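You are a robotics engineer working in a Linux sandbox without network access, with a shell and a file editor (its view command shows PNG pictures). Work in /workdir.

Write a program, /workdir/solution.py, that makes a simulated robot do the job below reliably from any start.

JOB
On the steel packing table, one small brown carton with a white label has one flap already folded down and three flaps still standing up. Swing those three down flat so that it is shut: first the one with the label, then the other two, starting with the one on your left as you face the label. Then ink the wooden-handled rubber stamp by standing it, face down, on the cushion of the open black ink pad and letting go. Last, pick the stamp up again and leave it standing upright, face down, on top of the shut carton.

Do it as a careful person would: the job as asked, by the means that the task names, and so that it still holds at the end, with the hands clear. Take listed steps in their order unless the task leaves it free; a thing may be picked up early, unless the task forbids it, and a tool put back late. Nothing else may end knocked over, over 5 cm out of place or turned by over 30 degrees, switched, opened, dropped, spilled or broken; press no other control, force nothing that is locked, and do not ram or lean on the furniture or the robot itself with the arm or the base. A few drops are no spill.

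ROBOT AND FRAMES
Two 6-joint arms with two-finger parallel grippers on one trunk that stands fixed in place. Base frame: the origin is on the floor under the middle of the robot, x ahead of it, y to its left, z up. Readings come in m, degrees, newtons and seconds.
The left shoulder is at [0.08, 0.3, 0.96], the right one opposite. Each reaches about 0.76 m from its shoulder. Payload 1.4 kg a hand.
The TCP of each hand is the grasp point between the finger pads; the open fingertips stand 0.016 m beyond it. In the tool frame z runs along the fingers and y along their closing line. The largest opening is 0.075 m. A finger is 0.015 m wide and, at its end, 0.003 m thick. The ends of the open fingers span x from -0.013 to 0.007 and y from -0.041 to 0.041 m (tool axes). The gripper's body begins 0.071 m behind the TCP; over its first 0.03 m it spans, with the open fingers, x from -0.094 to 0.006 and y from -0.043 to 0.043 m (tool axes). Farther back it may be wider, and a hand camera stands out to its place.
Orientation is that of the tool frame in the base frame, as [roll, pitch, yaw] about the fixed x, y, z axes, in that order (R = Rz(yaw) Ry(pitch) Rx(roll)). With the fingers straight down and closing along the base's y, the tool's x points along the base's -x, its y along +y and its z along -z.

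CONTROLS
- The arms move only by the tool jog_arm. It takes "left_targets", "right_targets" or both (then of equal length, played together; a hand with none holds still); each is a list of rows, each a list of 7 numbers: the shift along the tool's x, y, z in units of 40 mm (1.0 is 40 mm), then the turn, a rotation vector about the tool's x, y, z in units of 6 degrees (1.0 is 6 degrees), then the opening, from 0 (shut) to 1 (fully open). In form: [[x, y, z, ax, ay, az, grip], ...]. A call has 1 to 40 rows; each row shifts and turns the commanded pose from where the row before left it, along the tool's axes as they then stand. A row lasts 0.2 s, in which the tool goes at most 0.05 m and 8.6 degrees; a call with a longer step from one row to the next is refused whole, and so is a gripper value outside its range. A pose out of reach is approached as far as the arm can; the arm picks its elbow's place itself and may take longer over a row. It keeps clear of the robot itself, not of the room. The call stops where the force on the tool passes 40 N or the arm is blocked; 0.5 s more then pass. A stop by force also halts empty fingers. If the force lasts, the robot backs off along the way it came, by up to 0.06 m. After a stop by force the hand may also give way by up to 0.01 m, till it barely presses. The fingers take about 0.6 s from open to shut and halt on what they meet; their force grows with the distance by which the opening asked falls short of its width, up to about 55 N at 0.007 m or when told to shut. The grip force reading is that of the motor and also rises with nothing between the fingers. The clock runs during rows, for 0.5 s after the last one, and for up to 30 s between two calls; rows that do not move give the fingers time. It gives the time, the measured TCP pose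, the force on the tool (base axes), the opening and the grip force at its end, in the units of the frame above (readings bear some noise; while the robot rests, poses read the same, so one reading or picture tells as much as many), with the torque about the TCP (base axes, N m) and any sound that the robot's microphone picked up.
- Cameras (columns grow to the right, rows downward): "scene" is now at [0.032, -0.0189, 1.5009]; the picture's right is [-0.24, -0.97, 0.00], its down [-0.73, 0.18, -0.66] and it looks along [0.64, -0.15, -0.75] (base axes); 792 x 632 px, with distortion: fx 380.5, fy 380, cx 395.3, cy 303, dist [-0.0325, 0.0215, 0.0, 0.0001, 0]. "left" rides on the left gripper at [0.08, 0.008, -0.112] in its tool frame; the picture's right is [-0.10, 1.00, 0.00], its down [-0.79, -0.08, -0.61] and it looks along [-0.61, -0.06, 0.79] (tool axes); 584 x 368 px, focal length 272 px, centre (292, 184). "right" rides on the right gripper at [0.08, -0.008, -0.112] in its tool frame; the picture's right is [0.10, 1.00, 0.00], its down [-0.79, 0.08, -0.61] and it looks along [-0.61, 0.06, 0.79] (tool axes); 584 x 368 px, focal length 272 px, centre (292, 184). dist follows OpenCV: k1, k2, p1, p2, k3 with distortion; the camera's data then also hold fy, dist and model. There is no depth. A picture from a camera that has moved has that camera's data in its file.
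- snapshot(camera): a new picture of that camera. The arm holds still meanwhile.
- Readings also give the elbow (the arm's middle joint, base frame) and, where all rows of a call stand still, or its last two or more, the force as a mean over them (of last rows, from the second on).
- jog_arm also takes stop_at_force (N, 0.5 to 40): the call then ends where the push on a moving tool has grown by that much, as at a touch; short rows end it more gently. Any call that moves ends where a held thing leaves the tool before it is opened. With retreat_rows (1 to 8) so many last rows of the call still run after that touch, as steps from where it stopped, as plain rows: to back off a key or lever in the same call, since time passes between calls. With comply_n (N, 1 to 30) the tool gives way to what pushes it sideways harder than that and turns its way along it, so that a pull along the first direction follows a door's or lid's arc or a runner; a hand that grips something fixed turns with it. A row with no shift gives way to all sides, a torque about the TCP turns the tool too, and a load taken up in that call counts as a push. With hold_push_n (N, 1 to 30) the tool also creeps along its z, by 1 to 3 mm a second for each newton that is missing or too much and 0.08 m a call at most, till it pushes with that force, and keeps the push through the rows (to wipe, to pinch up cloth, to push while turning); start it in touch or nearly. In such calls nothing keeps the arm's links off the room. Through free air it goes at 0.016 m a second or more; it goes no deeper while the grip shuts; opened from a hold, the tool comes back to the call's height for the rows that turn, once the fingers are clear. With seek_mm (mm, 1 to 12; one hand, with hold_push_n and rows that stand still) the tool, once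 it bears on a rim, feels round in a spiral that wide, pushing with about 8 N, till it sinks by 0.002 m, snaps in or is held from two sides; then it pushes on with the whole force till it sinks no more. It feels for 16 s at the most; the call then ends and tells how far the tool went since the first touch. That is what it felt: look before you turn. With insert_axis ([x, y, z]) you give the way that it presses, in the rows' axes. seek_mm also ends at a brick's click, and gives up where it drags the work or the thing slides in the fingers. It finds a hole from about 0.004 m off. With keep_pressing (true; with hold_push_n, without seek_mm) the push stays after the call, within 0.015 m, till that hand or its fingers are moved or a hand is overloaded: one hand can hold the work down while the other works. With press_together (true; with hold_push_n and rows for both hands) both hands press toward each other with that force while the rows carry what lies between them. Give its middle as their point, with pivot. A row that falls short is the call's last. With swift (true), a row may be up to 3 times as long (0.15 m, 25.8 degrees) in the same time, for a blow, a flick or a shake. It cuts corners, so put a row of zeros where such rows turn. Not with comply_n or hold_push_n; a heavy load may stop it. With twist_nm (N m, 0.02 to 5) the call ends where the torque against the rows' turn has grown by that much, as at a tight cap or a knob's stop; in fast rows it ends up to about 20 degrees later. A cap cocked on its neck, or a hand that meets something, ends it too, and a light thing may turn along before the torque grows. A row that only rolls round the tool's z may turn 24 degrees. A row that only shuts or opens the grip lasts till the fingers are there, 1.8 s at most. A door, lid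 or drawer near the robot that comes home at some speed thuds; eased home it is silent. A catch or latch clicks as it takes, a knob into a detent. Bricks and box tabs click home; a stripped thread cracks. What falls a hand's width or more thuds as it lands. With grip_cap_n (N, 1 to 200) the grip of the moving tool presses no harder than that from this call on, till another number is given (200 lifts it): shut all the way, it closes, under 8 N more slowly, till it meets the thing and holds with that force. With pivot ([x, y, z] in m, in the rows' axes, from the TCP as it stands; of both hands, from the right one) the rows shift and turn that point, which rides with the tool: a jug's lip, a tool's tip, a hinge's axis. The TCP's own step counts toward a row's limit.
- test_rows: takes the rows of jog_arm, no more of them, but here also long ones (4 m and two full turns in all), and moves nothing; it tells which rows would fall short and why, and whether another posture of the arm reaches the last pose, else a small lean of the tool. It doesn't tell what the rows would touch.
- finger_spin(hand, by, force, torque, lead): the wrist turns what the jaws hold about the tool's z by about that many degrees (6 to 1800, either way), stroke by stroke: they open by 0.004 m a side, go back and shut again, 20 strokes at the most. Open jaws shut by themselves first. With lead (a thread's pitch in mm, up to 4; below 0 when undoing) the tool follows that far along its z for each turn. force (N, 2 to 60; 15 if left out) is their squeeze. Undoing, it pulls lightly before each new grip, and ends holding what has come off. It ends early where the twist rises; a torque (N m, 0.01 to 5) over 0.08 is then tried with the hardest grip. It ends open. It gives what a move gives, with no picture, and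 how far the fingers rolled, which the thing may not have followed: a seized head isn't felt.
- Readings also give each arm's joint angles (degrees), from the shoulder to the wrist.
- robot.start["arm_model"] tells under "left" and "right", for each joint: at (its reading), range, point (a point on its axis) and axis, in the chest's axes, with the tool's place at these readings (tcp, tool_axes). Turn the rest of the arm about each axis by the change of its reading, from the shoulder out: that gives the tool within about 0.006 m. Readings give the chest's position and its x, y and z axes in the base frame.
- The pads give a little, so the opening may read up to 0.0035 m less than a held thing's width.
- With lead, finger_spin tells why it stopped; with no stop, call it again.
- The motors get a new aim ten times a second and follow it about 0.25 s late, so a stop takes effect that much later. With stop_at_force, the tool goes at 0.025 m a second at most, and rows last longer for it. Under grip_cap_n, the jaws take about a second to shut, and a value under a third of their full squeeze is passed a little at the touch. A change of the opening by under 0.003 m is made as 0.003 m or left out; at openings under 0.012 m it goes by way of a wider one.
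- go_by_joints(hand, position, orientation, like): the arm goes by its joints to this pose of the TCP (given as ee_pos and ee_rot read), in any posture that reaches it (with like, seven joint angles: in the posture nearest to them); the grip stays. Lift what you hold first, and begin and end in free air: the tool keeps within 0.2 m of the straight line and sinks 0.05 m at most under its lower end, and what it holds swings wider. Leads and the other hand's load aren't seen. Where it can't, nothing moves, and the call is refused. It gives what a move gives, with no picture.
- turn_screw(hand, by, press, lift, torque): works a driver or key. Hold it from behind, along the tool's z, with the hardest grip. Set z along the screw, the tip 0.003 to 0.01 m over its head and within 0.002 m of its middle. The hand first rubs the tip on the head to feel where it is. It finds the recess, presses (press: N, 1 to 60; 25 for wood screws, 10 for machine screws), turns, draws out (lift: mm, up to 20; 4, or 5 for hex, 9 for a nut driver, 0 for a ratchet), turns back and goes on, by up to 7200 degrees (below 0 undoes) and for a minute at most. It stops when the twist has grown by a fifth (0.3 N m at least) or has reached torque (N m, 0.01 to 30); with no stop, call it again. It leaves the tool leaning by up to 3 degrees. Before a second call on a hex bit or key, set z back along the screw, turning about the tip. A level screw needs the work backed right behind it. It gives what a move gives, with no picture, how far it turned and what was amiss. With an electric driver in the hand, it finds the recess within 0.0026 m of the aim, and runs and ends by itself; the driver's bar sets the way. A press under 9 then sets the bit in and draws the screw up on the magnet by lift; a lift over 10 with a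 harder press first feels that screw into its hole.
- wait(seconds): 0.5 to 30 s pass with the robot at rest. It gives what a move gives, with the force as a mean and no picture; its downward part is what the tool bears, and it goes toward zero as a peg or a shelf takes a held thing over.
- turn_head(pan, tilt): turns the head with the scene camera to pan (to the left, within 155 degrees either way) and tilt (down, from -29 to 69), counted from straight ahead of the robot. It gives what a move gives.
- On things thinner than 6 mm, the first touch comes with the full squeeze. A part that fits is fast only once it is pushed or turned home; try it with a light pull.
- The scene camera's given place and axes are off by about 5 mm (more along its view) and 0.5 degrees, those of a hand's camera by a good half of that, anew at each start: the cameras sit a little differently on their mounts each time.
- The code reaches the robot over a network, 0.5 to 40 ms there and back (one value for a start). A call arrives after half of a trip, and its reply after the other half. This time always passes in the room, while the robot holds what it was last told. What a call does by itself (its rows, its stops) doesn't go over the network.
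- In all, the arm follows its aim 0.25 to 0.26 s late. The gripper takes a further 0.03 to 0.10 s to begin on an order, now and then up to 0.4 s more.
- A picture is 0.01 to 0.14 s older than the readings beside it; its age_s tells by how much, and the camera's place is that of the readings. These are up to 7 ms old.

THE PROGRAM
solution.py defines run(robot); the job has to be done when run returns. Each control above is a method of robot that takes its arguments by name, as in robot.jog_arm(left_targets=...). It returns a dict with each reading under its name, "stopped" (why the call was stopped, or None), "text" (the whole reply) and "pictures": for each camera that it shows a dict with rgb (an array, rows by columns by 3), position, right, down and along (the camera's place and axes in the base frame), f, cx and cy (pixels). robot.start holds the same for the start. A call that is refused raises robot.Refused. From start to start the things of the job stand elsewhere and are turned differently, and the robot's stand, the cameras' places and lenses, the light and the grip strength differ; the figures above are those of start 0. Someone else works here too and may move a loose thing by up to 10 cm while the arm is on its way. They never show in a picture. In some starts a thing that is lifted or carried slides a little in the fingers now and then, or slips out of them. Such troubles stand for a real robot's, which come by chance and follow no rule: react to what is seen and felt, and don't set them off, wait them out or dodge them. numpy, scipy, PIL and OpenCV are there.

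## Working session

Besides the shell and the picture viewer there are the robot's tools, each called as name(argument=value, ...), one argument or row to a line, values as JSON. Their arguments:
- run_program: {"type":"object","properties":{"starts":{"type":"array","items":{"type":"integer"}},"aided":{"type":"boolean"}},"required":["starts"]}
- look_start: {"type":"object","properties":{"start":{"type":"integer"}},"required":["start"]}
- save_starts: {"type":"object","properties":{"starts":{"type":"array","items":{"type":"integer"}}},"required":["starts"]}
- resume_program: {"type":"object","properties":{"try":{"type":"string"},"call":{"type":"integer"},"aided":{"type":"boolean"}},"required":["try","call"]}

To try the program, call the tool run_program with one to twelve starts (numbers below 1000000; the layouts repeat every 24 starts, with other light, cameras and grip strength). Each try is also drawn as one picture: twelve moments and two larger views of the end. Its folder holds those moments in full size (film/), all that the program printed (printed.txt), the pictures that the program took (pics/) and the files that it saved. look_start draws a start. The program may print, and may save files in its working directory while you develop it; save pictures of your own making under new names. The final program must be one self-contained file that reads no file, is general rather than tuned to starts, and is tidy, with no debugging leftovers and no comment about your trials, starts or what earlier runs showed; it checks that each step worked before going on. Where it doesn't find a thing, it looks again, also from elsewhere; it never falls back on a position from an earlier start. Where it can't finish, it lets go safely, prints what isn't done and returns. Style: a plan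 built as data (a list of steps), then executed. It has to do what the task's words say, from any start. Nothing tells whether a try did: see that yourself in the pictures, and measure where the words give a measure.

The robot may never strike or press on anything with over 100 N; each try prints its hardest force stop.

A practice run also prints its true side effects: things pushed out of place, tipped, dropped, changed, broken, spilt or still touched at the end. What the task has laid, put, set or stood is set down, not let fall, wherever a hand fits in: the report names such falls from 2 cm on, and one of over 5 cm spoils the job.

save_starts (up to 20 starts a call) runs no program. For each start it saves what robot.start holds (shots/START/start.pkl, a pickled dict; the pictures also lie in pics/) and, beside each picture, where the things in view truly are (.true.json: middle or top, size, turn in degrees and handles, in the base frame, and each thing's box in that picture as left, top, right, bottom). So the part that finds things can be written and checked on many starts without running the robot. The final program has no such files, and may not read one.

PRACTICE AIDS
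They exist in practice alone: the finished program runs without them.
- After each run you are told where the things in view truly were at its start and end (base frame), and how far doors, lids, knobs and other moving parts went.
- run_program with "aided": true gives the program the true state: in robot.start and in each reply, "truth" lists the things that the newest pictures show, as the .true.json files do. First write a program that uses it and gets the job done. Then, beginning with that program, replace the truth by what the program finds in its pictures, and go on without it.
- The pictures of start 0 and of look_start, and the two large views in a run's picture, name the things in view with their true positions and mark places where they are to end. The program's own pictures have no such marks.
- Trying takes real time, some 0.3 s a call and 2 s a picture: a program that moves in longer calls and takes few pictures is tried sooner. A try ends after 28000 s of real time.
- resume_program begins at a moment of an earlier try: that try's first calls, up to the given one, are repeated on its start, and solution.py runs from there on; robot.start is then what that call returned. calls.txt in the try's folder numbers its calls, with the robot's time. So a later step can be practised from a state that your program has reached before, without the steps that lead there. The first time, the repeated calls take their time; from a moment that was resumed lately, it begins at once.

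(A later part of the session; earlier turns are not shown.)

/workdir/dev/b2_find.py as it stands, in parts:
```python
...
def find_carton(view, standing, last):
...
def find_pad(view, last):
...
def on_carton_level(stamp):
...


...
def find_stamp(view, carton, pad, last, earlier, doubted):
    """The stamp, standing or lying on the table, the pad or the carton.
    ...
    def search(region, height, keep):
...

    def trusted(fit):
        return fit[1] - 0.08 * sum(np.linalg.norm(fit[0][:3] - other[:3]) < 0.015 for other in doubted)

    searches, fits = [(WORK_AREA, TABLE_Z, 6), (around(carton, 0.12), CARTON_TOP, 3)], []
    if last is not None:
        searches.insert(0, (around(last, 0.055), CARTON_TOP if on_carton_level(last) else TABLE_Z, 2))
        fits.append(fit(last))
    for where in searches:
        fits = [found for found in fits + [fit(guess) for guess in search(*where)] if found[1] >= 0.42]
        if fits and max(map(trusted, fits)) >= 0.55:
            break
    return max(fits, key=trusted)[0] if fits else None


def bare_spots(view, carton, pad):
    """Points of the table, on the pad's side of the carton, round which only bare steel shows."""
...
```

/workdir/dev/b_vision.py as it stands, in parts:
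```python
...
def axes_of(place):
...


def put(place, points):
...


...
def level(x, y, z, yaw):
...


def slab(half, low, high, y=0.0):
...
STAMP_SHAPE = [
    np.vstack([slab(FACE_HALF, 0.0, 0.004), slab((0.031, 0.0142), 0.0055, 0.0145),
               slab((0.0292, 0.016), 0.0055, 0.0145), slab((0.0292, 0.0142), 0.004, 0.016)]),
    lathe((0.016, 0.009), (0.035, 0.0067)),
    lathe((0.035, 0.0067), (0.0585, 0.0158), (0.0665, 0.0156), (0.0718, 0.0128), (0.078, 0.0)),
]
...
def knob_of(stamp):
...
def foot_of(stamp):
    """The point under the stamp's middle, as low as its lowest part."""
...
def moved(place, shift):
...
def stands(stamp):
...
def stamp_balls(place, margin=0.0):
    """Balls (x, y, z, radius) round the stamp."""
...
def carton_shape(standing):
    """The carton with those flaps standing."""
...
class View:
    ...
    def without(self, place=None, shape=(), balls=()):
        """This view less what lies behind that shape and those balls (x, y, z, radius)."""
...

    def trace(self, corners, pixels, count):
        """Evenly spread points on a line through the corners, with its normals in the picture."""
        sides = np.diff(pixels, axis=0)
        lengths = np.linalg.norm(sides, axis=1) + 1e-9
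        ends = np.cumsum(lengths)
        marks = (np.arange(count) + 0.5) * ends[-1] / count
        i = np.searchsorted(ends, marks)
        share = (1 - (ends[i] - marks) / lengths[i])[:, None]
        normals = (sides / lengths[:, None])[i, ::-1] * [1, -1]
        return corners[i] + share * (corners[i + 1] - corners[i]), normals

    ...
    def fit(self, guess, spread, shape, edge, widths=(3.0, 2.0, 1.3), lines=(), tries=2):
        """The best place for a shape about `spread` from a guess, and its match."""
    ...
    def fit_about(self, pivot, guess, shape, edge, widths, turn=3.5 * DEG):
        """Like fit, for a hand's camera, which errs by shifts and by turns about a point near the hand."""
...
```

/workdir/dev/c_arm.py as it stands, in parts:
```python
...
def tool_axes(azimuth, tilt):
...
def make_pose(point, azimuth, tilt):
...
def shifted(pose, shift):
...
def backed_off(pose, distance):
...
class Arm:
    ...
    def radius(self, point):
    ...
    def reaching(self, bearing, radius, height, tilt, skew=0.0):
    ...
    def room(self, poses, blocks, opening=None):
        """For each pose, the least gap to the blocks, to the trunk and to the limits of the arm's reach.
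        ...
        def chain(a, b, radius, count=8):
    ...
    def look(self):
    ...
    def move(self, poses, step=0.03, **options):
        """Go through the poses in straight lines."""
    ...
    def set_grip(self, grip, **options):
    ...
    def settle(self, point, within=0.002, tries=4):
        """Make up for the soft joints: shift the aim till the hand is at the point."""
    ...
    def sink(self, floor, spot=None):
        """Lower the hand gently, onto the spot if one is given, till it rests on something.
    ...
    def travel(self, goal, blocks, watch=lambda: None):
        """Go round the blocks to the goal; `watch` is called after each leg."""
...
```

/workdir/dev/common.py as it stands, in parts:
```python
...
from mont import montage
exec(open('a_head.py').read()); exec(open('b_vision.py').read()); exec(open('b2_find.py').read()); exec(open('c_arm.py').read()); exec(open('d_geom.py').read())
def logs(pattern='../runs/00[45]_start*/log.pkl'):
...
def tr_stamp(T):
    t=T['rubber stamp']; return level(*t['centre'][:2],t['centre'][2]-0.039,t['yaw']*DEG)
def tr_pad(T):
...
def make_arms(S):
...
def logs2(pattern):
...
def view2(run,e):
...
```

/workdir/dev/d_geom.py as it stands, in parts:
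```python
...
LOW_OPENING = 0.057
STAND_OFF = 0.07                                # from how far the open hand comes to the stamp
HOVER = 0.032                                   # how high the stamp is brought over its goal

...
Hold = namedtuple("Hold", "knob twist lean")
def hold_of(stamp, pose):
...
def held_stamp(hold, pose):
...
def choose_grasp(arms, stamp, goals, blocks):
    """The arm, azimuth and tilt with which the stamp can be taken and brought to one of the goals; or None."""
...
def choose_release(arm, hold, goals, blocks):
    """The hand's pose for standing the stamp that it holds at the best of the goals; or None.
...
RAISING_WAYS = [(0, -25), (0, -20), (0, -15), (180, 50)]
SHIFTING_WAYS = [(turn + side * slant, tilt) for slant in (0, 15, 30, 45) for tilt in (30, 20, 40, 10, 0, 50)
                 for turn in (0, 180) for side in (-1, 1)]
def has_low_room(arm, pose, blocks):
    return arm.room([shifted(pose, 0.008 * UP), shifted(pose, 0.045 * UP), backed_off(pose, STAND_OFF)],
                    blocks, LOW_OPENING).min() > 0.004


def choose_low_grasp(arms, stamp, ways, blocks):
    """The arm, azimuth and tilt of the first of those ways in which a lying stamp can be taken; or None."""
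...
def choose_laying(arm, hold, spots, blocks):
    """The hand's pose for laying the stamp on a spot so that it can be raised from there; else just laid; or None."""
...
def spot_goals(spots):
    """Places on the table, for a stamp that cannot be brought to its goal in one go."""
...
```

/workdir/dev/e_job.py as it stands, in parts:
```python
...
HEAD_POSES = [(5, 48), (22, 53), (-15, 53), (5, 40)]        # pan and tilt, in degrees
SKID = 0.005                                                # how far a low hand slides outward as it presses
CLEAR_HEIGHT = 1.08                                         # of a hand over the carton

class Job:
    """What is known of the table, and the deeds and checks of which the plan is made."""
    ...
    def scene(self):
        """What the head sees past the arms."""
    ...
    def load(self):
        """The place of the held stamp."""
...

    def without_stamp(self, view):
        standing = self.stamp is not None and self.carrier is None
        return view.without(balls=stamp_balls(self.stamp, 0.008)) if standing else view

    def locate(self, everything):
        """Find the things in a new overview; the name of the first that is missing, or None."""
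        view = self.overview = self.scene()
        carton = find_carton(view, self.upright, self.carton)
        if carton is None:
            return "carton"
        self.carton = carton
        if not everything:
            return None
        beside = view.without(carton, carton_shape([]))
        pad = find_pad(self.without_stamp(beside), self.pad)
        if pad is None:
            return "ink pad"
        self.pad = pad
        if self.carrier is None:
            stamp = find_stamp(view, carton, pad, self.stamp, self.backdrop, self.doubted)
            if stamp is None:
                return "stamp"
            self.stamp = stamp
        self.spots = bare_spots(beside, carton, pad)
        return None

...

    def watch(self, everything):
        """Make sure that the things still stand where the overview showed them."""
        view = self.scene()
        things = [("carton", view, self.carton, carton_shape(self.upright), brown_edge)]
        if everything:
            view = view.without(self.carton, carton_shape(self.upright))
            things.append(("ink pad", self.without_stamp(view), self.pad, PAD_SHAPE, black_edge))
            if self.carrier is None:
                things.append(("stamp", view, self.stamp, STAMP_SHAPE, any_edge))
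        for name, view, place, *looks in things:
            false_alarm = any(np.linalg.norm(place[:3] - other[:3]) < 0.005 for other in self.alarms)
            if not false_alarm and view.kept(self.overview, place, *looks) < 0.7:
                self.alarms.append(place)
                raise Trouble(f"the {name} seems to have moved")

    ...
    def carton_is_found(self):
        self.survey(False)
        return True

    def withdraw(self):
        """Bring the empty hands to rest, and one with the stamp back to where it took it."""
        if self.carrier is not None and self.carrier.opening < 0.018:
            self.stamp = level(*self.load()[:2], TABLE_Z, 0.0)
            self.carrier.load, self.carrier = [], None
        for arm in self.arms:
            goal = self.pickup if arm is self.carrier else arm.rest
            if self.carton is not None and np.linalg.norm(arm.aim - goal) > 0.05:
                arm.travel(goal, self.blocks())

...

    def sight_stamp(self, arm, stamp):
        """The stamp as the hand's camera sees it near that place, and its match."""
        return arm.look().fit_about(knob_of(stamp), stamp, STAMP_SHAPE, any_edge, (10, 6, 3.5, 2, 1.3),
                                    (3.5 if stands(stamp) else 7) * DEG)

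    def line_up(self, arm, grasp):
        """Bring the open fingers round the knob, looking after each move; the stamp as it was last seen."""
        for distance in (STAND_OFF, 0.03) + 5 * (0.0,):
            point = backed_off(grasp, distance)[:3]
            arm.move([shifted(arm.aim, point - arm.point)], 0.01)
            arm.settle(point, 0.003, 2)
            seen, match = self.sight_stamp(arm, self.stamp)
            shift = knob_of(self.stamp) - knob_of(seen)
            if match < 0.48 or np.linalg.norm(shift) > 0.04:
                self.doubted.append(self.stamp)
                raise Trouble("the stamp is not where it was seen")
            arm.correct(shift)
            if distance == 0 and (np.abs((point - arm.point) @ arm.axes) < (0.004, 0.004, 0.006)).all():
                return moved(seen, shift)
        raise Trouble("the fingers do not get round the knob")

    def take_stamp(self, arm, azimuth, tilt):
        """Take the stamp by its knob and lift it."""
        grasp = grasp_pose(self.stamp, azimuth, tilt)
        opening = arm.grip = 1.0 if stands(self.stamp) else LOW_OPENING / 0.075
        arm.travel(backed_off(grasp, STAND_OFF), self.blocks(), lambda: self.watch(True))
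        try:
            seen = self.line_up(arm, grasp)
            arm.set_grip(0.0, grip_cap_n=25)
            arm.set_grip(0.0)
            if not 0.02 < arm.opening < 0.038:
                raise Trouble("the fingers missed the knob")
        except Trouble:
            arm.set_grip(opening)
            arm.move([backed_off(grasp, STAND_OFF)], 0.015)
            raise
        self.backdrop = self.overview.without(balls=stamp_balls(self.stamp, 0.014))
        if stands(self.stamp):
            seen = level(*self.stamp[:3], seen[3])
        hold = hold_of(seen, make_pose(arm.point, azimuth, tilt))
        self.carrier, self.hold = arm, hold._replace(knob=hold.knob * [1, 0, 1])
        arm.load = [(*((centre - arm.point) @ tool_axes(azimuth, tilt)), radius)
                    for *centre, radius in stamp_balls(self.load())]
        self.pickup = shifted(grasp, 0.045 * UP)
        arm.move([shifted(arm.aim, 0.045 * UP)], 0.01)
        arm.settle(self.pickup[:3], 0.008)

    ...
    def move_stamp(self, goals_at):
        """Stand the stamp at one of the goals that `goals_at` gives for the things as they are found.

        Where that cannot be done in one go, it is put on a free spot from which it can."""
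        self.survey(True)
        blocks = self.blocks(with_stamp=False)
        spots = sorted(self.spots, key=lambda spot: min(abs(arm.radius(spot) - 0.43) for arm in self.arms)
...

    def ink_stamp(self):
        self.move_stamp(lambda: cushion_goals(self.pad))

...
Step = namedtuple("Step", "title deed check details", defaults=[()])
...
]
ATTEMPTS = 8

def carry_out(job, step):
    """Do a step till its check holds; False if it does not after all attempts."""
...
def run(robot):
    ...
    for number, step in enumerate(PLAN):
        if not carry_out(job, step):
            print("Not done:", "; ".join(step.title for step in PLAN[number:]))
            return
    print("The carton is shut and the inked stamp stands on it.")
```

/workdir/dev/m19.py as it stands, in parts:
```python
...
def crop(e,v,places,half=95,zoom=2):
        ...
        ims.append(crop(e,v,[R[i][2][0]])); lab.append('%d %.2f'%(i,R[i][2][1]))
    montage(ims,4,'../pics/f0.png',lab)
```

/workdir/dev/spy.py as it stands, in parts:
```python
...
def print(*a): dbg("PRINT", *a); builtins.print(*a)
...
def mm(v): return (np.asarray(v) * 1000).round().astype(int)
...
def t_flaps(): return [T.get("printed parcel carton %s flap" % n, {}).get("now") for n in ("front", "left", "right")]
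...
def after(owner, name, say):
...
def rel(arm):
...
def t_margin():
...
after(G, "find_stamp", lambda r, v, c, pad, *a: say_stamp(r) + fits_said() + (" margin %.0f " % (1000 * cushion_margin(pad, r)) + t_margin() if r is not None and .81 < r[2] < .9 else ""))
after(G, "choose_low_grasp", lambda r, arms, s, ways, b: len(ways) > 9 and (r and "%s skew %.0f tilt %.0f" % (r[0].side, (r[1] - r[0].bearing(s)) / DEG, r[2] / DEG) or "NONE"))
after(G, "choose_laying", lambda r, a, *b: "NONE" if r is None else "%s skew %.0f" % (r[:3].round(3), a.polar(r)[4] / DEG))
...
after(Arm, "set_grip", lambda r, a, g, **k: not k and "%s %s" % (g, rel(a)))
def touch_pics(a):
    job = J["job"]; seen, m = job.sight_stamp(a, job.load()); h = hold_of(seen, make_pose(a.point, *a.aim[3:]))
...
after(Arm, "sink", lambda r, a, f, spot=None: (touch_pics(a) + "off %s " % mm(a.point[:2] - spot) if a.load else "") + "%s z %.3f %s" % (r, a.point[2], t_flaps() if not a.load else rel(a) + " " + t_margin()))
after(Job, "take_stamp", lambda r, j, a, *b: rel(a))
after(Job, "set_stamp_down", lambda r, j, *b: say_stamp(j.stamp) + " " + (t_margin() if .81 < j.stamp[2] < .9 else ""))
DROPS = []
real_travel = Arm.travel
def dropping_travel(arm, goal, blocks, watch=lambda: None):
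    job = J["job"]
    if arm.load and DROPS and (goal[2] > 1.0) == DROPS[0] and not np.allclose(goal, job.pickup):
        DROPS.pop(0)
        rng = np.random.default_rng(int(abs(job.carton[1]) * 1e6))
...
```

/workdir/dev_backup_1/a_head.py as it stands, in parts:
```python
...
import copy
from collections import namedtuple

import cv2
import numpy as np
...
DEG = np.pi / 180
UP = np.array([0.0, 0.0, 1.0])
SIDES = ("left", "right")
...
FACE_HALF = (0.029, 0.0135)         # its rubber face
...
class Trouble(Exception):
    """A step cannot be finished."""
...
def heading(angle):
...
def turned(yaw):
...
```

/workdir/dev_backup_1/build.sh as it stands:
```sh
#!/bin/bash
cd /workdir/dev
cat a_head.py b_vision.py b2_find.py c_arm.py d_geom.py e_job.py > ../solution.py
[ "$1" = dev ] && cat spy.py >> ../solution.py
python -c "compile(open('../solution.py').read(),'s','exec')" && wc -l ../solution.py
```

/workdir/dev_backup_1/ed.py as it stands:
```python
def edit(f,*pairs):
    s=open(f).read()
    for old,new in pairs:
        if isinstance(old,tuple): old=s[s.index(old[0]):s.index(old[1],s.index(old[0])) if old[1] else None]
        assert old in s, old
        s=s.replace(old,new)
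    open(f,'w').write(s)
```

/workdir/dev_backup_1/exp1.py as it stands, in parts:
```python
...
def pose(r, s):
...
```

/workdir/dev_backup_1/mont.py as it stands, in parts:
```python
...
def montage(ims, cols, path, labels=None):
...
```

```bash
cd /workdir/dev && cat > m22.py <<'EOF'
from common import *
from m19 import crop
ims=[];lab=[]
for run,e in logs2('01[45]*'):
    if e['label']=='sight_stamp' and 'touch_pics' in e['who']:
        v,A=view2(run,e); a=A[SIDES.index(e['cam'])]; hold=Hold(*e['state']['hold']); pose=make_pose(a.point,*a.aim[3:])
        g=held_stamp(hold,pose)
        seen,m=v.fit_about(knob_of(g),g,STAMP_SHAPE,any_edge,(10,6,3.5,2,1.3),6*DEG)
        rv=Rotation.from_matrix(axes_of(seen)@axes_of(g).T).as_rotvec()@turned(pose[3])/DEG
        act=Rotation.from_matrix(a.axes@tool_axes(*pose[3:]).T).as_rotvec()@turned(pose[3])/DEG
        t=e['truth'].get('rubber stamp',{})
        print(run,e['call'],'tilt %.0f'%(a.aim[4]/DEG),'m %.2f'%m,'dknob',((knob_of(seen)-knob_of(g))@a.axes*1000).round(),'dfoot',((seen[:3]-g[:3])@turned(pose[3])*1000).round(),'turn',rv.round(),'read-aim',act.round(),'true tilt',t.get('tilt'),flush=True)
        ims.append(crop(e,v,[seen])); lab.append('%s %d'%(run[9:],e['call']))
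montage(ims[:12],4,'../pics/f0.png',lab[:12])
EOF
python m22.py
```

```text
014_start2024 114 tilt 65 m 0.61 dknob [ 1. -0. -3.] dfoot [-0.  0.  1.] turn [ 1. -2. -2.] read-aim [ 0. -2. -0.] true tilt None
014_start2024 159 tilt 65 m 0.60 dknob [ 2. -0. -7.] dfoot [-8.  3.  1.] turn [ 3.  0. -4.] read-aim [-0. -2.  0.] true tilt None
014_start5027 98 tilt 40 m 0.60 dknob [ 2.  1. -7.] dfoot [-6.  4.  4.] turn [3. 0. 0.] read-aim [ 1. -3. -0.] true tilt None
014_start5027 134 tilt 40 m 0.64 dknob [ 2.  0. -3.] dfoot [-3.  2.  0.] turn [ 1. -1. -1.] read-aim [-0. -4.  0.] true tilt None
014_start5027 179 tilt 65 m 0.61 dknob [ 1.  1. -1.] dfoot [-0.  3. -1.] turn [ 2. -1. -2.] read-aim [-0. -2. -0.] true tilt None
014_start7101 97 tilt 40 m 0.62 dknob [ 0. -1. -5.] dfoot [-5.  5.  4.] turn [6. 1. 1.] read-aim [ 1. -3. -0.] true tilt None
014_start7101 132 tilt 50 m 0.59 dknob [ 3. -0. -3.] dfoot [-4.  4. -0.] turn [ 4. -0.  0.] read-aim [ 0. -2. -0.] true tilt None
014_start7202 166 tilt 65 m 0.66 dknob [-1.  0. -1.] dfoot [ 2. -5.  1.] turn [-4. -3. -3.] read-aim [-0. -3. -0.] true tilt None
014_start7202 210 tilt 70 m 0.61 dknob [-0. -1.  3.] dfoot [-3. -3. -1.] turn [-2.  5.  1.] read-aim [-0. -2. -0.] true tilt None
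014_start7303 101 tilt 40 m 0.66 dknob [ 1. -1. -2.] dfoot [-2.  1.  1.] turn [ 2. -0.  0.] read-aim [ 1. -3. -0.] true tilt None
014_start7303 135 tilt 55 m 0.59 dknob [ 2. -0. -2.] dfoot [-1.  0. -0.] turn [ 0. -2.  2.] read-aim [-0. -2. -0.] true tilt None
014_start7404 114 tilt 40 m 0.60 dknob [-1. -0. -4.] dfoot [-4. -2.  3.] turn [-2.  1. -0.] read-aim [ 1. -3.  0.] true tilt None
014_start7404 150 tilt 60 m 0.53 dknob [-0.  1. -1.] dfoot [-4. -2.  1.] turn [-3.  3. -1.] read-aim [-0. -2.  0.] true tilt None
014_start7505 101 tilt 55 m 0.66 dknob [ 1. -1. -1.] dfoot [4. 0. 0.] turn [ 2. -5. -1.] read-aim [ 2. -3. -1.] true tilt None
014_start7505 138 tilt 55 m 0.59 dknob [ 5. -1. -6.] dfoot [-5.  1. -1.] turn [ 2. -2.  1.] read-aim [-0. -2.  0.] true tilt None
014_start7606 97 tilt 40 m 0.65 dknob [ 2.  0. -4.] dfoot [-2.  2.  2.] turn [ 1. -2. -0.] read-aim [-2. -3.  0.] true tilt None
014_start7606 136 tilt 50 m 0.63 dknob [ 4. -1. -5.] dfoot [-7.  4. -0.] turn [ 4. -0.  1.] read-aim [-0. -2.  0.] true tilt None
015_start0 114 tilt 50 m 0.63 dknob [-1. -0. -2.] dfoot [ 0. -4.  2.] turn [-3. -1. -1.] read-aim [-1. -3.  0.] true tilt 2
015_start0 178 tilt -35 m 0.56 dknob [-1. -1.  0.] dfoot [-1. -5. -1.] turn [-4.  2.  2.] read-aim [-1.  2.  1.] true tilt 4
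015_start12 127 tilt 40 m 0.62 dknob [-1.  0. -3.] dfoot [-4. -1.  2.] turn [-1.  2.  0.] read-aim [ 1. -3. -0.] true tilt 1
015_start16 115 tilt 40 m 0.64 dknob [-0.  0. -3.] dfoot [-2. -5.  2.] turn [-4.  0. -0.] read-aim [ 0. -4. -0.] true tilt 1
015_start16 181 tilt 60 m 0.62 dknob [ 0. -0. -1.] dfoot [ 1. -5.  0.] turn [-4. -1. -2.] read-aim [-0. -2.  0.] true tilt 2
015_start2 110 tilt 65 m 0.63 dknob [ 1. -0. -3.] dfoot [-2. -5.  0.] turn [-4. -1. -2.] read-aim [ 1. -3. -0.] true tilt 8
015_start21 118 tilt 40 m 0.62 dknob [ 0. -1. -6.] dfoot [-5.  5.  4.] turn [6. 0. 0.] read-aim [ 1. -3. -0.] true tilt 2
015_start21 206 tilt -39 m 0.54 dknob [-6. -2. 14.] dfoot [  1.   2. -14.] turn [ 3. -5.  4.] read-aim [0. 4. 3.] true tilt 0
015_start21 247 tilt 50 m 0.56 dknob [ 4. -1. -4.] dfoot [-4.  3. -1.] turn [ 4. -1.  1.] read-aim [-1. -3.  1.] true tilt 1
015_start8 111 tilt 65 m 0.60 dknob [ 1. -0. -2.] dfoot [-2.  1.  0.] turn [ 1. -0. -2.] read-aim [-0. -3. -0.] true tilt 5
015_start8 177 tilt -34 m 0.58 dknob [1. 1. 2.] dfoot [-7.  2. -1.] turn [1. 5. 2.] read-aim [-1.  2.  1.] true tilt 1
015_start8 226 tilt 55 m 0.53 dknob [ 4.  0. -7.] dfoot [-8.  2.  1.] turn [ 2. -0.  0.] read-aim [ 0. -2.  0.] true tilt 2
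```

```bash
cd /workdir/dev && python - <<'EOF'
from ed import edit
edit('b_vision.py',("""    def trace(self, corners""","""    def aligned(self, seen, place):
        \"\"\"This view with its camera moved so that a thing which it shows at `seen` is at `place`.\"\"\"
        view, turn = copy.copy(self), axes_of(seen) @ axes_of(place).T
        view.place, view.axes = place[:3] + (self.place - seen[:3]) @ turn, self.axes @ turn
        return view

    def trace(self, corners"""))
edit('b2_find.py',("""        fits = [found for found in fits + [fit(guess) for guess in search(*where)] if found[1] >= 0.42]
""","""        fits = [found for found in fits + [fit(guess) for guess in search(*where)] if trusted(found) >= 0.42]
"""))
edit('d_geom.py',("HOVER = 0.032 ","LIFT = 0.045                                    # how high the stamp is lifted\nHOVER = 0.032 "),
("shifted(pose, 0.045 * UP), backed_off","shifted(pose, LIFT * UP), backed_off"))
edit('e_job.py',
("CLEAR_HEIGHT = 1.08 ","STAMP_MATCH = 0.48                                          # the least that a hand's camera gives for the stamp\nCLEAR_HEIGHT = 1.08 "),
(("    def locate(self, everything):","    def watch(self"),'''    def overviews(self):
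        """Views from the head in one pose after another, in which the carton is found anew."""
        for head in HEAD_POSES:
            if head != self.head:
                self.robot.turn_head(pan=head[0], tilt=head[1])
                self.head = head
            self.overview = self.scene()
            carton = find_carton(self.overview, self.upright, self.carton)
            if carton is not None:
                self.carton = carton
                yield self.overview

    def side_views(self):
        """Views from the hands, held high on either side of the carton, of what it hides from the head."""
        for arm, side in zip(self.arms, (1, -1)):
            if self.carton is not None and self.carrier is None:
                bearing = arm.bearing(moved(self.carton, [0.0, side * 0.2, 0.0]))
                arm.travel(arm.reaching(bearing, 0.4, 1.13, 20 * DEG), self.blocks())
                view = arm.look()
                seen, match = view.fit_about(arm.point, self.carton, carton_shape(self.upright), any_edge,
                                             (16, 10, 6, 3.5, 2))
                self.withdraw()
                yield view.aligned(seen, self.carton) if match > 0.4 else view

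    def survey_carton(self):
        if next(self.overviews(), None) is None:
            raise Trouble("the carton is not to be seen")

    def survey(self):
        """Find the carton, the pad and the stamp, looking again and from elsewhere if need be."""
        pad = None
        for view in chain(self.overviews(), self.side_views()):
            beside = view.without(self.carton, carton_shape([]))
            if pad is None:
                pad = find_pad(self.without_stamp(beside), self.pad)
            if pad is not None:
                self.pad, self.spots = pad, bare_spots(beside, self.carton, pad)
                stamp = self.stamp if self.carrier else find_stamp(
                    view, self.carton, pad, self.stamp, self.backdrop, self.doubted)
                if stamp is not None:
                    self.stamp = stamp
                    return
        raise Trouble(f"the {'ink pad' if pad is None else 'stamp'} is not to be seen")

'''),
('''        """Make sure that the things still stand where the overview showed them."""
        view = self.scene()
''','''        """Make sure that the things still stand where the overview showed them, and that a load is still held."""
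        if self.has_lost_stamp():
            raise Trouble("the stamp has slipped out of the fingers")
        view = self.scene()
'''),
('''    def without_stamp(self, view):''','''    def has_lost_stamp(self):
        return self.carrier is not None and self.carrier.opening < 0.018

    def without_stamp(self, view):'''),
("if self.carrier is not None and self.carrier.opening < 0.018:\n            self.stamp","if self.has_lost_stamp():\n            self.stamp"),
("self.survey(False)","self.survey_carton()"),
("self.survey(True)","self.survey()"),
(("    def sight_stamp(","    def line_up"),'''    def sight_stamp(self, arm, stamp):
        """The stamp as the hand's camera sees it near that place, or None."""
        sure = stands(stamp) and arm is not self.carrier
        seen, match = arm.look().fit_about(knob_of(stamp), stamp, STAMP_SHAPE, any_edge, (10, 6, 3.5, 2, 1.3),
                                           (3.5 if sure else 8) * DEG)
        return seen if match >= 0.48 and np.linalg.norm(knob_of(seen) - knob_of(stamp)) < 0.04 else None

'''),
("STAMP_MATCH = 0.48                                          # the least that a hand's camera gives for the stamp\n",""),
('''            seen, match = self.sight_stamp(arm, self.stamp)
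            shift = knob_of(self.stamp) - knob_of(seen)
            if match < 0.48 or np.linalg.norm(shift) > 0.04:
                self.doubted.append(self.stamp)
                raise Trouble("the stamp is not where it was seen")
''','''            seen = self.sight_stamp(arm, self.stamp)
            if seen is None:
                self.doubted.append(self.stamp)
                raise Trouble("the stamp is not where it was seen")
            shift = knob_of(self.stamp) - knob_of(seen)
'''),
(("        if stands(self.stamp):\n            seen = level","    def ink_stamp"),'''        self.carrier, self.pickup = arm, shifted(grasp, LIFT * UP)
        self.note_hold(level(*self.stamp[:3], seen[3]) if stands(self.stamp) else seen)
        arm.move([shifted(arm.aim, LIFT * UP)], 0.01)
        arm.settle(self.pickup[:3], 0.008)

    def note_hold(self, stamp):
        arm = self.carrier
        hold = hold_of(stamp, make_pose(arm.point, *arm.aim[3:]))
        self.hold = hold._replace(knob=hold.knob * [1, 0, 1])
        arm.load = [(*((centre - arm.point) @ arm.aim_axes), radius) for *centre, radius in stamp_balls(self.load())]

    def has_slid(self):
        """Whether the held stamp is seen to have slid in the fingers; its new hold is then noted."""
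        face, expected = slab(FACE_HALF, 0.0, 0.0), self.load()
        seen = self.sight_stamp(self.carrier, expected)
        slid = seen is not None and np.linalg.norm(put(seen, face) - put(expected, face), axis=1).max() > 0.013
        if slid:
            self.note_hold(seen)
        return slid

    def carry_stamp(self, goals, spots):
        """Bring the held stamp over the best of the goals, else over a spot; the hand's pose for letting go."""
        arm, blocks = self.carrier, self.blocks()
        for _ in range(3):
            pose = choose_release(arm, self.hold, goals, blocks)
            if pose is None:
                pose = choose_laying(arm, self.hold, spots, blocks)
            if pose is None:
                raise Trouble("the hand has no place for the stamp")
            hover = shifted(pose, HOVER * UP)
            arm.travel(hover, blocks, lambda: self.watch(not on_carton_level(held_stamp(self.hold, pose))))
            arm.settle(hover[:3], 0.003)
            if not self.has_slid():
                return pose
        raise Trouble("the stamp keeps sliding in the fingers")

    def set_stamp_down(self, pose):
        """Lower the hand toward the pose till the stamp rests, and let go."""
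        arm, hover = self.carrier, self.carrier.aim
        place = held_stamp(self.hold, pose)
        skid = 0.0 if on_carton_level(place) else SKID
        arm.move([shifted(hover, -0.012 * UP)], 0.005)
        if not arm.sink(pose[2] - 0.03, (pose[:3] - skid * heading(arm.bearing(pose)))[:2]):
            arm.move([hover], 0.01)
            raise Trouble("the stamp found nothing to rest on")
        place = moved(place, (arm.point - pose[:3]) * [1, 1, 0])
        self.stamp = level(*foot_of(place), pose[3] + self.hold.twist) if stands(place) else place
        self.carrier, arm.load = None, []
        arm.set_grip(1.0 if stands(place) else LOW_OPENING / 0.075)
        arm.move([backed_off(arm.aim, STAND_OFF)], 0.015)

    def put_stamp_back(self):
        """Leave a stamp that is still in hand where it was taken."""
        self.withdraw()
        if self.carrier is not None:
            self.set_stamp_down(shifted(self.pickup, -LIFT * UP))
            self.withdraw()

    def move_stamp(self, goals_at):
        """Stand the stamp at one of the goals that `goals_at` gives for the things as they are found.

        Where that cannot be done in one go, it is put on a free spot from which it can."""
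        try:
            self.survey()
        except Trouble:
            self.put_stamp_back()
            raise
        spots = sorted(self.spots, key=lambda spot: min(abs(arm.radius(spot) - 0.43) for arm in self.arms)
                       + 0.3 * np.linalg.norm(spot - self.stamp[:3]))
        goals = goals_at() + spot_goals(spots[:20])
        if self.carrier is None:
            blocks = self.blocks(with_stamp=False)
            if stands(self.stamp):
                grasp = choose_grasp(self.arms, self.stamp, goals, blocks)
            else:
                grasp = choose_low_grasp(self.arms, self.stamp, RAISING_WAYS + SHIFTING_WAYS, blocks)
            if grasp is None:
                self.doubted.append(self.stamp)
                raise Trouble("no hand can take the stamp")
            self.take_stamp(*grasp)
        self.set_stamp_down(self.carry_stamp(goals, spots))

'''),
("ATTEMPTS = 8","ATTEMPTS = 10"),
('''        if not carry_out(job, step):
            print("Not done:"''','''        if not carry_out(job, step):
            carry_out(job, GIVING_UP)
            print("Not done:"'''),
("ATTEMPTS = 10","GIVING_UP = Step(\"let go of the stamp\", Job.put_stamp_back, lambda job: job.carrier is None)\nATTEMPTS = 10"))
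edit('a_head.py',("from collections import namedtuple\n","from collections import namedtuple\nfrom itertools import chain\n"))
edit('c_arm.py',("chain(","row("))
EOF
grep -n "row(" c_arm.py; sed -n '/def overviews/,/def watch/p' e_job.py | head -5
```

```text
200:        def row(a, b, radius, count=8):
206:                + row(body, wrist, 0.055) + row(body, camera, 0.022) + row(wrist, motor, 0.05, 3)
207:                + row(wrist, forearm, 0.055, 3) + row(forearm, elbow, 0.06) + row(elbow, self.base, 0.07))
    def overviews(self):
        """Views from the head in one pose after another, in which the carton is found anew."""
        for head in HEAD_POSES:
            if head != self.head:
                self.robot.turn_head(pan=head[0], tilt=head[1])
```

```bash
cd /workdir/dev && python - <<'EOF'
from ed import edit
edit('e_job.py',("""                stamp = self.stamp if self.carrier else find_stamp(
                    view, self.carton, pad, self.stamp, self.backdrop, self.doubted)
""","""                backdrop = self.backdrop if view is self.overview else None
                stamp = self.stamp if self.carrier else find_stamp(view, self.carton, pad, self.stamp, backdrop,
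                                                                   self.doubted)
"""))
edit('spy.py',(("def touch_pics","after(Job, \"take_stamp\""),'''after(Job, "has_slid", lambda r, j: r and "SLID !!!")
after(Arm, "sink", lambda r, a, f, spot=None: ("off %s " % mm(a.point[:2] - spot) if a.load else "") + "%s z %.3f %s" % (r, a.point[2], t_flaps() if not a.load else rel(a) + " " + t_margin()))
'''),
("DROPS = []\n","""DROPS = []
HIDE = []
real_find = find_stamp
def find_stamp(view, *a):
    return None if HIDE and view is J["job"].overview and J["job"].stamp is None else real_find(view, *a)
"""))
EOF
./build.sh dev && echo 'DROPS += [False]; HIDE += [1]' >> ../solution.py
```

```text
1578 ../solution.py
```

run_program(
  starts=[0,2,9,19],
  aided=true,
)

```text
start 0: the program ran to its end; ended at 666 s after 174 calls; force stops 0; side effects: none; picture: runs/016_start0/film.png
truly, at the start (base frame, m): printed parcel carton front flap middle [0.418, -0.287, 1.048], turned to -1.7 degrees (shut 90.0, open -10.0); printed parcel carton left flap middle [0.512, -0.195, 1.049], turned to -0.0 degrees (shut 90.0, open -10.0); printed parcel carton right flap middle [0.52, -0.372, 1.049], turned to -1.0 degrees (shut 90.0, open -10.0); rubber stamp middle [0.41, -0.118, 0.839], turned -29.0 degrees; ink pad top [0.564, -0.038, 0.814], turned -90.0 degrees; printed parcel carton middle [0.516, -0.283, 0.901], turned -88.0 degrees; snack catalogue middle [0.404, 0.187, 0.811], turned -88.0 degrees; snack catalogue middle [0.404, 0.184, 0.807], turned -87.0 degrees; snack catalogue middle [0.404, 0.181, 0.802], turned -85.0 degrees; long parcel carton left flap middle [0.482, -0.664, 1.049], turned to 1.4 degrees (shut 90.0, open -10.0); long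 parcel carton front flap middle [0.379, -0.76, 1.047], turned to -10.0 degrees (shut 90.0, open -10.0); printed parcel carton back flap middle [0.563, -0.281, 0.999], turned to 90.0 degrees (shut 90.0, open -10.0); can of sweet red beans middle [0.558, -0.281, 0.861], turned -90.0 degrees; long parcel carton middle [0.489, -0.751, 0.901], turned -85.0 degrees
truly, at the end (base frame, m): printed parcel carton front flap middle [0.469, -0.285, 0.997], turned to 91.8 degrees (shut 90.0, open -10.0); printed parcel carton left flap middle [0.515, -0.242, 1.002], turned to 90.2 degrees (shut 90.0, open -10.0); printed parcel carton right flap middle [0.518, -0.324, 1.003], turned to 88.2 degrees (shut 90.0, open -10.0); rubber stamp middle [0.41, -0.118, 0.839], turned -29.0 degrees; ink pad top [0.564, -0.038, 0.814], turned -90.0 degrees; printed parcel carton middle [0.516, -0.283, 0.901], turned -88.0 degrees; long parcel carton left flap middle [0.482, -0.664, 1.049], turned to 1.4 degrees (shut 90.0, open -10.0); chocolate bar middle [0.43, 0.74, 0.807], turned 0.0 degrees; long parcel carton middle [0.489, -0.751, 0.901], turned -85.0 degrees; chocolate bar middle [0.43, 0.84, 0.807], turned 0.0 degrees; long parcel carton back flap middle [0.598, -0.742, 1.048], turned to -7.0 degrees (shut 90.0, open -10.0)
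truly, parts that move: printed parcel carton front flap turns from 90 (shut) to -10 (open) degrees: -1.7 at the start, -1.7 to 91.8 on the way, 91.8 at the end; printed parcel carton left flap turns from 90 (shut) to -10 (open) degrees: -0 at the start, -0 to 90.2 on the way, 90.2 at the end; printed parcel carton right flap turns from 90 (shut) to -10 (open) degrees: -1 at the start, -1 to 88.3 on the way, 88.2 at the end; long parcel carton left flap turns from 90 (shut) to -10 (open) degrees: 1.4 at the start, 1.4 to 1.4 on the way, 1.4 at the end; long parcel carton front flap turns from 90 (shut) to -10 (open) degrees: -10 at the start, -10 to -10 on the way, -10 at the end; printed parcel carton back flap turns from 90 (shut) to -10 (open) degrees: 90 at the start, 90 to 90.2 on the way, 90.2 at the end; long parcel carton back flap turns from 90 (shut) to -10 (open) degrees: -7 at the start, -7 to -7 on the way, -7 at the end; long parcel carton right flap turns from 90 (shut) to -10 (open) degrees: 0 at the start, 0 to 0 on the way, 0 at the end
stand the stamp on the ink pad's cushion: the left arm did not get there: out of reach
stand the stamp on the ink pad's cushion: the left arm did not get there: out of reach
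stand the stamp on the ink pad's cushion: the left arm did not get there: out of reach
stand the stamp on the ink pad's cushion: the left arm did not get there: out of reach
stand the stamp on the ink pad's cushion: the left arm did not get there: out of reach
stand the stamp on the ink pad's cushion: the left arm did not get there: out of reach
stand the stamp on the ink pad's cushion: the left arm did not get there: out of reach
stand the stamp on the ink pad's cushion: the left arm did not get there: out of reach
stand the stamp on the ink pad's cushion: the left arm did not get there: out of reach
stand the stamp on the ink pad's cushion: the left arm did not get there: out of reach
Not done: stand the stamp on the ink pad's cushion; stand the stamp on the carton

start 2: the program ran to its end; ended at 615 s after 168 calls; force stops 0; side effects: none; picture: runs/016_start2/film.png
truly, at the start (base frame, m): printed parcel carton front flap middle [0.558, -0.039, 1.048], turned to -1.7 degrees (shut 90.0, open -10.0); printed parcel carton left flap middle [0.652, 0.053, 1.049], turned to -0.0 degrees (shut 90.0, open -10.0); printed parcel carton right flap middle [0.66, -0.124, 1.049], turned to -1.0 degrees (shut 90.0, open -10.0); rubber stamp middle [0.591, 0.118, 0.839], turned -137.0 degrees; ink pad top [0.753, 0.263, 0.814], turned -101.0 degrees; printed parcel carton middle [0.656, -0.035, 0.901], turned -88.0 degrees; snack catalogue middle [0.544, 0.429, 0.802], turned -85.0 degrees; snack catalogue middle [0.544, 0.432, 0.807], turned -87.0 degrees; snack catalogue middle [0.544, 0.435, 0.811], turned -88.0 degrees; long parcel carton left flap middle [0.532, -0.614, 1.049], turned to 1.4 degrees (shut 90.0, open -10.0); ink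 pad middle [0.789, 0.256, 0.808], turned -101.0 degrees; long parcel carton middle [0.539, -0.701, 0.901], turned -85.0 degrees; printed parcel carton back flap middle [0.703, -0.033, 0.999], turned to 90.0 degrees (shut 90.0, open -10.0)
truly, at the end (base frame, m): printed parcel carton front flap middle [0.608, -0.037, 0.994], turned to 95.5 degrees (shut 90.0, open -10.0); printed parcel carton left flap middle [0.654, 0.006, 1.002], turned to 90.2 degrees (shut 90.0, open -10.0); printed parcel carton right flap middle [0.658, -0.076, 1.003], turned to 88.2 degrees (shut 90.0, open -10.0); rubber stamp middle [0.591, 0.118, 0.839], turned -137.0 degrees; ink pad top [0.753, 0.263, 0.814], turned -101.0 degrees; printed parcel carton middle [0.656, -0.035, 0.901], turned -88.0 degrees; long parcel carton front flap middle [0.429, -0.71, 1.047], turned to -10.0 degrees (shut 90.0, open -10.0); long parcel carton left flap middle [0.532, -0.614, 1.049], turned to 1.4 degrees (shut 90.0, open -10.0); long parcel carton middle [0.539, -0.701, 0.901], turned -85.0 degrees; snack catalogue middle [0.544, 0.435, 0.811], turned -88.0 degrees; snack catalogue middle [0.544, 0.432, 0.807], turned -87.0 degrees; snack catalogue middle [0.544, 0.429, 0.802], turned -85.0 degrees; chocolate bar middle [0.48, 0.79, 0.807], turned 0.0 degrees
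truly, parts that move: printed parcel carton front flap turns from 90 (shut) to -10 (open) degrees: -1.7 at the start, -1.7 to 95.5 on the way, 95.5 at the end; printed parcel carton left flap turns from 90 (shut) to -10 (open) degrees: -0 at the start, -0 to 90.2 on the way, 90.2 at the end; printed parcel carton right flap turns from 90 (shut) to -10 (open) degrees: -1 at the start, -1 to 88.2 on the way, 88.2 at the end; long parcel carton left flap turns from 90 (shut) to -10 (open) degrees: 1.4 at the start, 1.4 to 1.4 on the way, 1.4 at the end; printed parcel carton back flap turns from 90 (shut) to -10 (open) degrees: 90 at the start, 90 to 90.2 on the way, 90.2 at the end; rice cracker case front flap turns from 90 (shut) to -10 (open) degrees: 97.2 at the start, 97.2 to 97.2 on the way, 97.2 at the end; rice cracker case right flap turns from 90 (shut) to -10 (open) degrees: 26.9 at the start, 26.9 to 26.9 on the way, 26.9 at the end; rice cracker case left flap turns from 90 (shut) to -10 (open) degrees: -43.9 at the start, -43.9 to -43.9 on the way, -43.9 at the end
shut the flap with the label: the right arm did not get there: out of reach
stand the stamp on the ink pad's cushion: the left arm has no clear way
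stand the stamp on the ink pad's cushion: the left arm has no clear way
stand the stamp on the ink pad's cushion: the left arm has no clear way
stand the stamp on the ink pad's cushion: the left arm has no clear way
stand the stamp on the ink pad's cushion: the left arm has no clear way
stand the stamp on the ink pad's cushion: the left arm has no clear way
stand the stamp on the ink pad's cushion: the left arm has no clear way
stand the stamp on the ink pad's cushion: the left arm has no clear way
stand the stamp on the ink pad's cushion: the left arm has no clear way
stand the stamp on the ink pad's cushion: the left arm has no clear way
Not done: stand the stamp on the ink pad's cushion; stand the stamp on the carton

start 9: the program ran to its end; ended at 606 s after 155 calls; force stops 0; side effects: none; picture: runs/016_start9/film.png
truly, at the start (base frame, m): printed parcel carton front flap middle [0.468, -0.043, 1.048], turned to -1.7 degrees (shut 90.0, open -10.0); printed parcel carton left flap middle [0.562, 0.049, 1.049], turned to -0.0 degrees (shut 90.0, open -10.0); printed parcel carton right flap middle [0.57, -0.128, 1.049], turned to -1.0 degrees (shut 90.0, open -10.0); rubber stamp middle [0.399, 0.264, 0.839], turned -106.0 degrees; ink pad top [0.629, 0.234, 0.814], turned 151.0 degrees; printed parcel carton middle [0.566, -0.039, 0.901], turned -88.0 degrees; snack catalogue middle [0.454, 0.426, 0.802], turned -85.0 degrees; snack catalogue middle [0.454, 0.429, 0.807], turned -87.0 degrees; snack catalogue middle [0.454, 0.432, 0.811], turned -88.0 degrees; ink pad middle [0.612, 0.202, 0.808], turned 151.0 degrees; printed parcel carton back flap middle [0.613, -0.037, 0.999], turned to 90.0 degrees (shut 90.0, open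 -10.0); long parcel carton left flap middle [0.532, -0.664, 1.049], turned to 1.4 degrees (shut 90.0, open -10.0)
truly, at the end (base frame, m): printed parcel carton front flap middle [0.519, -0.041, 0.998], turned to 90.9 degrees (shut 90.0, open -10.0); printed parcel carton left flap middle [0.565, 0.002, 1.002], turned to 90.2 degrees (shut 90.0, open -10.0); printed parcel carton right flap middle [0.568, -0.08, 1.003], turned to 88.2 degrees (shut 90.0, open -10.0); rubber stamp middle [0.399, 0.264, 0.839], turned -106.0 degrees; ink pad top [0.629, 0.234, 0.814], turned 151.0 degrees; printed parcel carton middle [0.566, -0.039, 0.901], turned -88.0 degrees; long parcel carton front flap middle [0.429, -0.76, 1.047], turned to -10.0 degrees (shut 90.0, open -10.0); snack catalogue middle [0.454, 0.432, 0.811], turned -88.0 degrees; snack catalogue middle [0.454, 0.429, 0.807], turned -87.0 degrees; snack catalogue middle [0.454, 0.426, 0.802], turned -85.0 degrees; long parcel carton left flap middle [0.532, -0.664, 1.049], turned to 1.4 degrees (shut 90.0, open -10.0); chocolate bar middle [0.48, 0.74, 0.807], turned 0.0 degrees; long parcel carton middle [0.539, -0.751, 0.901], turned -85.0 degrees
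truly, parts that move: printed parcel carton front flap turns from 90 (shut) to -10 (open) degrees: -1.7 at the start, -1.7 to 90.9 on the way, 90.9 at the end; printed parcel carton left flap turns from 90 (shut) to -10 (open) degrees: -0 at the start, -0 to 90.2 on the way, 90.2 at the end; printed parcel carton right flap turns from 90 (shut) to -10 (open) degrees: -1 at the start, -1 to 88.2 on the way, 88.2 at the end; printed parcel carton back flap turns from 90 (shut) to -10 (open) degrees: 90 at the start, 90 to 90.2 on the way, 90.2 at the end; long parcel carton left flap turns from 90 (shut) to -10 (open) degrees: 1.4 at the start, 1.4 to 1.4 on the way, 1.4 at the end; long parcel carton front flap turns from 90 (shut) to -10 (open) degrees: -10 at the start, -10 to -10 on the way, -10 at the end; rice cracker case front flap turns from 90 (shut) to -10 (open) degrees: 97.2 at the start, 97.2 to 97.2 on the way, 97.2 at the end; long parcel carton right flap turns from 90 (shut) to -10 (open) degrees: 0 at the start, 0 to 0 on the way, 0 at the end
shut the flap with the label: the right arm did not get there: out of reach
stand the stamp on the ink pad's cushion: the left arm has no clear way
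stand the stamp on the ink pad's cushion: the left arm has no clear way
stand the stamp on the ink pad's cushion: the left arm has no clear way
stand the stamp on the ink pad's cushion: the left arm has no clear way
stand the stamp on the ink pad's cushion: the left arm has no clear way
stand the stamp on the ink pad's cushion: the left arm has no clear way
stand the stamp on the ink pad's cushion: the left arm has no clear way
stand the stamp on the ink pad's cushion: the left arm has no clear way
stand the stamp on the ink pad's cushion: the left arm has no clear way
stand the stamp on the ink pad's cushion: the left arm has no clear way
Not done: stand the stamp on the ink pad's cushion; stand the stamp on the carton

start 19: the program ran to its end; ended at 619 s after 169 calls; force stops 0; side effects: none; picture: runs/016_start19/film.png
truly, at the start (base frame, m): printed parcel carton front flap middle [0.474, -0.141, 1.048], turned to -1.7 degrees (shut 90.0, open -10.0); printed parcel carton left flap middle [0.566, -0.046, 1.049], turned to 0.0 degrees (shut 90.0, open -10.0); printed parcel carton right flap middle [0.578, -0.224, 1.049], turned to -1.0 degrees (shut 90.0, open -10.0); rubber stamp middle [0.532, 0.147, 0.839], turned -92.0 degrees; ink pad top [0.712, 0.206, 0.814], turned -168.0 degrees; printed parcel carton middle [0.572, -0.134, 0.901], turned -86.0 degrees; snack catalogue middle [0.454, 0.334, 0.811], turned -88.0 degrees; snack catalogue middle [0.454, 0.331, 0.807], turned -87.0 degrees; snack catalogue middle [0.454, 0.328, 0.802], turned -85.0 degrees; printed parcel carton back flap middle [0.619, -0.131, 0.999], turned to 90.0 degrees (shut 90.0, open -10.0); ink pad middle [0.719, 0.171, 0.808], turned -168.0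 degrees; long parcel carton left flap middle [0.532, -0.664, 1.049], turned to 1.4 degrees (shut 90.0, open -10.0)
truly, at the end (base frame, m): printed parcel carton front flap middle [0.525, -0.138, 0.997], turned to 91.7 degrees (shut 90.0, open -10.0); printed parcel carton left flap middle [0.57, -0.094, 1.002], turned to 90.2 degrees (shut 90.0, open -10.0); printed parcel carton right flap middle [0.575, -0.175, 1.003], turned to 88.2 degrees (shut 90.0, open -10.0); rubber stamp middle [0.532, 0.147, 0.839], turned -92.0 degrees; ink pad top [0.712, 0.206, 0.814], turned -168.0 degrees; printed parcel carton middle [0.572, -0.134, 0.901], turned -86.0 degrees; long parcel carton left flap middle [0.532, -0.664, 1.049], turned to 1.4 degrees (shut 90.0, open -10.0); snack catalogue middle [0.454, 0.334, 0.811], turned -88.0 degrees; snack catalogue middle [0.454, 0.331, 0.807], turned -87.0 degrees; snack catalogue middle [0.454, 0.328, 0.802], turned -85.0 degrees; chocolate bar middle [0.48, 0.74, 0.807], turned 0.0 degrees; long parcel carton middle [0.539, -0.751, 0.901], turned -85.0 degrees
truly, parts that move: printed parcel carton front flap turns from 90 (shut) to -10 (open) degrees: -1.7 at the start, -1.7 to 91.7 on the way, 91.7 at the end; printed parcel carton left flap turns from 90 (shut) to -10 (open) degrees: 0 at the start, 0 to 90.2 on the way, 90.2 at the end; printed parcel carton right flap turns from 90 (shut) to -10 (open) degrees: -1 at the start, -1 to 88.2 on the way, 88.2 at the end; printed parcel carton back flap turns from 90 (shut) to -10 (open) degrees: 90 at the start, 90 to 90.2 on the way, 90.2 at the end; long parcel carton left flap turns from 90 (shut) to -10 (open) degrees: 1.4 at the start, 1.4 to 1.4 on the way,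 1.4 at the end; long parcel carton front flap turns from 90 (shut) to -10 (open) degrees: -10 at the start, -10 to -10 on the way, -10 at the end; rice cracker case front flap turns from 90 (shut) to -10 (open) degrees: 97.2 at the start, 97.2 to 97.2 on the way, 97.2 at the end
stand the stamp on the ink pad's cushion: the left arm did not get there: out of reach
stand the stamp on the ink pad's cushion: the left arm did not get there: out of reach
stand the stamp on the ink pad's cushion: the left arm did not get there: out of reach
stand the stamp on the ink pad's cushion: the left arm did not get there: out of reach
stand the stamp on the ink pad's cushion: the left arm did not get there: out of reach
stand the stamp on the ink pad's cushion: the left arm did not get there: out of reach
stand the stamp on the ink pad's cushion: the left arm did not get there: out of reach
stand the stamp on the ink pad's cushion: the left arm did not get there: out of reach
stand the stamp on the ink pad's cushion: the left arm did not get there: out of reach
stand the stamp on the ink pad's cushion: the left arm did not get there: out of reach
Not done: stand the stamp on the ink pad's cushion; stand the stamp on the carton
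```

```bash
cd /workdir/dev && for s in 2 9; do grep -B7 -A3 -m1 "short call" ../runs/016_start$s/out.txt | cut -c1-260; done; grep -m1 "short call" ../runs/016_start0/out.txt | cut -c1-300; grep -l "short call" ../runs/01[45]*/out.txt; cat > t_r.py <<'EOF'
from common import *
S=pickle.load(open('../shots/0/start.pkl','rb')); A=make_arms(S); a=A[0]
print(np.round(a.range/DEG))
for tilt in (0,10,20,30,40):
    for z in (1.0,1.04,1.08,1.12):
        print(tilt,z,[int(1000*a.room([a.reaching(0,r,z,tilt*DEG)],[])[0]) for r in (.24,.28,.32,.36,.4,.44,.48)])
EOF
python t_r.py
```

```text
  [30] slit_shows 0.66 (-0.06, 0.06) [85.7, -0.0, -1.0] finger [85]
  [31] slit_shows 0.06 (0.035, 0.075) [86.2, -0.0, -1.0]
  [31] slit_shows 0.14 (-0.075, -0.035) [86.2, -0.0, -1.0]
  [33] slit_shows 0.65 (-0.06, 0.06) [89.6, -0.0, -1.0] finger [89]
  [34] slit_shows 0.18 (0.035, 0.075) [89.6, -0.0, -1.0]
  [34] slit_shows 0.04 (-0.075, -0.035) [89.6, -0.0, -1.0]
  [36] slit_shows 1.00 (-0.06, 0.06) [95.4, -0.0, -1.0] finger [94]
  !!! short call 37 ['right hand out of reach, approached as far as the arm can: row 5 (row 5: the arm is stretched; short by 0.007 m and 0.0 degrees)']
PRINT shut the flap with the label: the right arm did not get there: out of reach
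  [40] best_of [0.46, 0.46, 0.46, 0.41]
  [40] find_carton [-17  -6   0] -0 flaps [95.4, -0.0, -1.0] (12s)
  [21] slit_shows 0.63 (-0.06, 0.06) [81.5, -0.0, -1.0] finger [81]
  [22] slit_shows 0.00 (0.035, 0.075) [81.8, -0.0, -1.0]
  [22] slit_shows 0.14 (-0.075, -0.035) [81.8, -0.0, -1.0]
  [24] slit_shows 0.64 (-0.06, 0.06) [86.7, -0.0, -1.0] finger [87]
  [25] slit_shows 0.00 (0.035, 0.075) [86.7, -0.0, -1.0]
  [25] slit_shows 0.18 (-0.075, -0.035) [86.7, -0.0, -1.0]
  [27] slit_shows 1.00 (-0.06, 0.06) [90.8, -0.0, -1.0] finger [91]
  !!! short call 28 ["right hand out of reach, approached as far as the arm can: row 5 (row 5: the arm can't take that pose from this posture; short by 0.008 m and 0.0 degrees)"]
PRINT shut the flap with the label: the right arm did not get there: out of reach
  [31] best_of [0.55, 0.55, 0.55, 0.55]
  [31] find_carton [-1  4  0] 1 flaps [90.8, -0.0, -1.0] (9s)
  !!! short call 83 ['left hand out of reach, approached as far as the arm can: row 20 (row 20: joint 4 at its end (1 is at the shoulder); short by 0.023 m and 5.0 degrees)']
[[-148.  173.]
 [ -88.  118.]
 [   2.  175.]
 [ -88.   88.]
 [   2.  178.]
 [-118.  118.]]
0 1.0 [27, 23, 14, -3, -39, -67, -60]
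0 1.04 [-4, -9, -21, -46, -88, -79, -80]
0 1.08 [-38, -46, -66, -109, -99, -91, -103]
0 1.12 [-78, -96, -131, -120, -110, -101, -127]
10 1.0 [58, 59, 55, 46, 29, -7, -34]
10 1.04 [26, 27, 22, 10, -14, -55, -47]
10 1.08 [-6, -7, -15, -35, -76, -66, -71]
10 1.12 [-42, -47, -66, -97, -86, -76, -97]
20 1.0 [59, 89, 97, 94, 75, 44, 11]
20 1.04 [58, 64, 65, 60, 49, 19, -19]
20 1.08 [27, 31, 30, 23, 6, -41, -36]
20 1.12 [-5, -3, -8, -23, -62, -51, -63]
30 1.0 [34, 67, 104, 140, 114, 83, 51]
30 1.04 [68, 91, 107, 108, 86, 57, 27]
30 1.08 [61, 70, 75, 75, 56, 29, 1]
30 1.12 [31, 38, 41, 38, 25, -21, -26]
40 1.0 [13, 50, 90, 129, 151, 124, 93]
40 1.04 [42, 68, 102, 139, 125, 97, 68]
40 1.08 [80, 98, 119, 118, 94, 68, 41]
40 1.12 [68, 80, 88, 84, 62, 38, 12]
```

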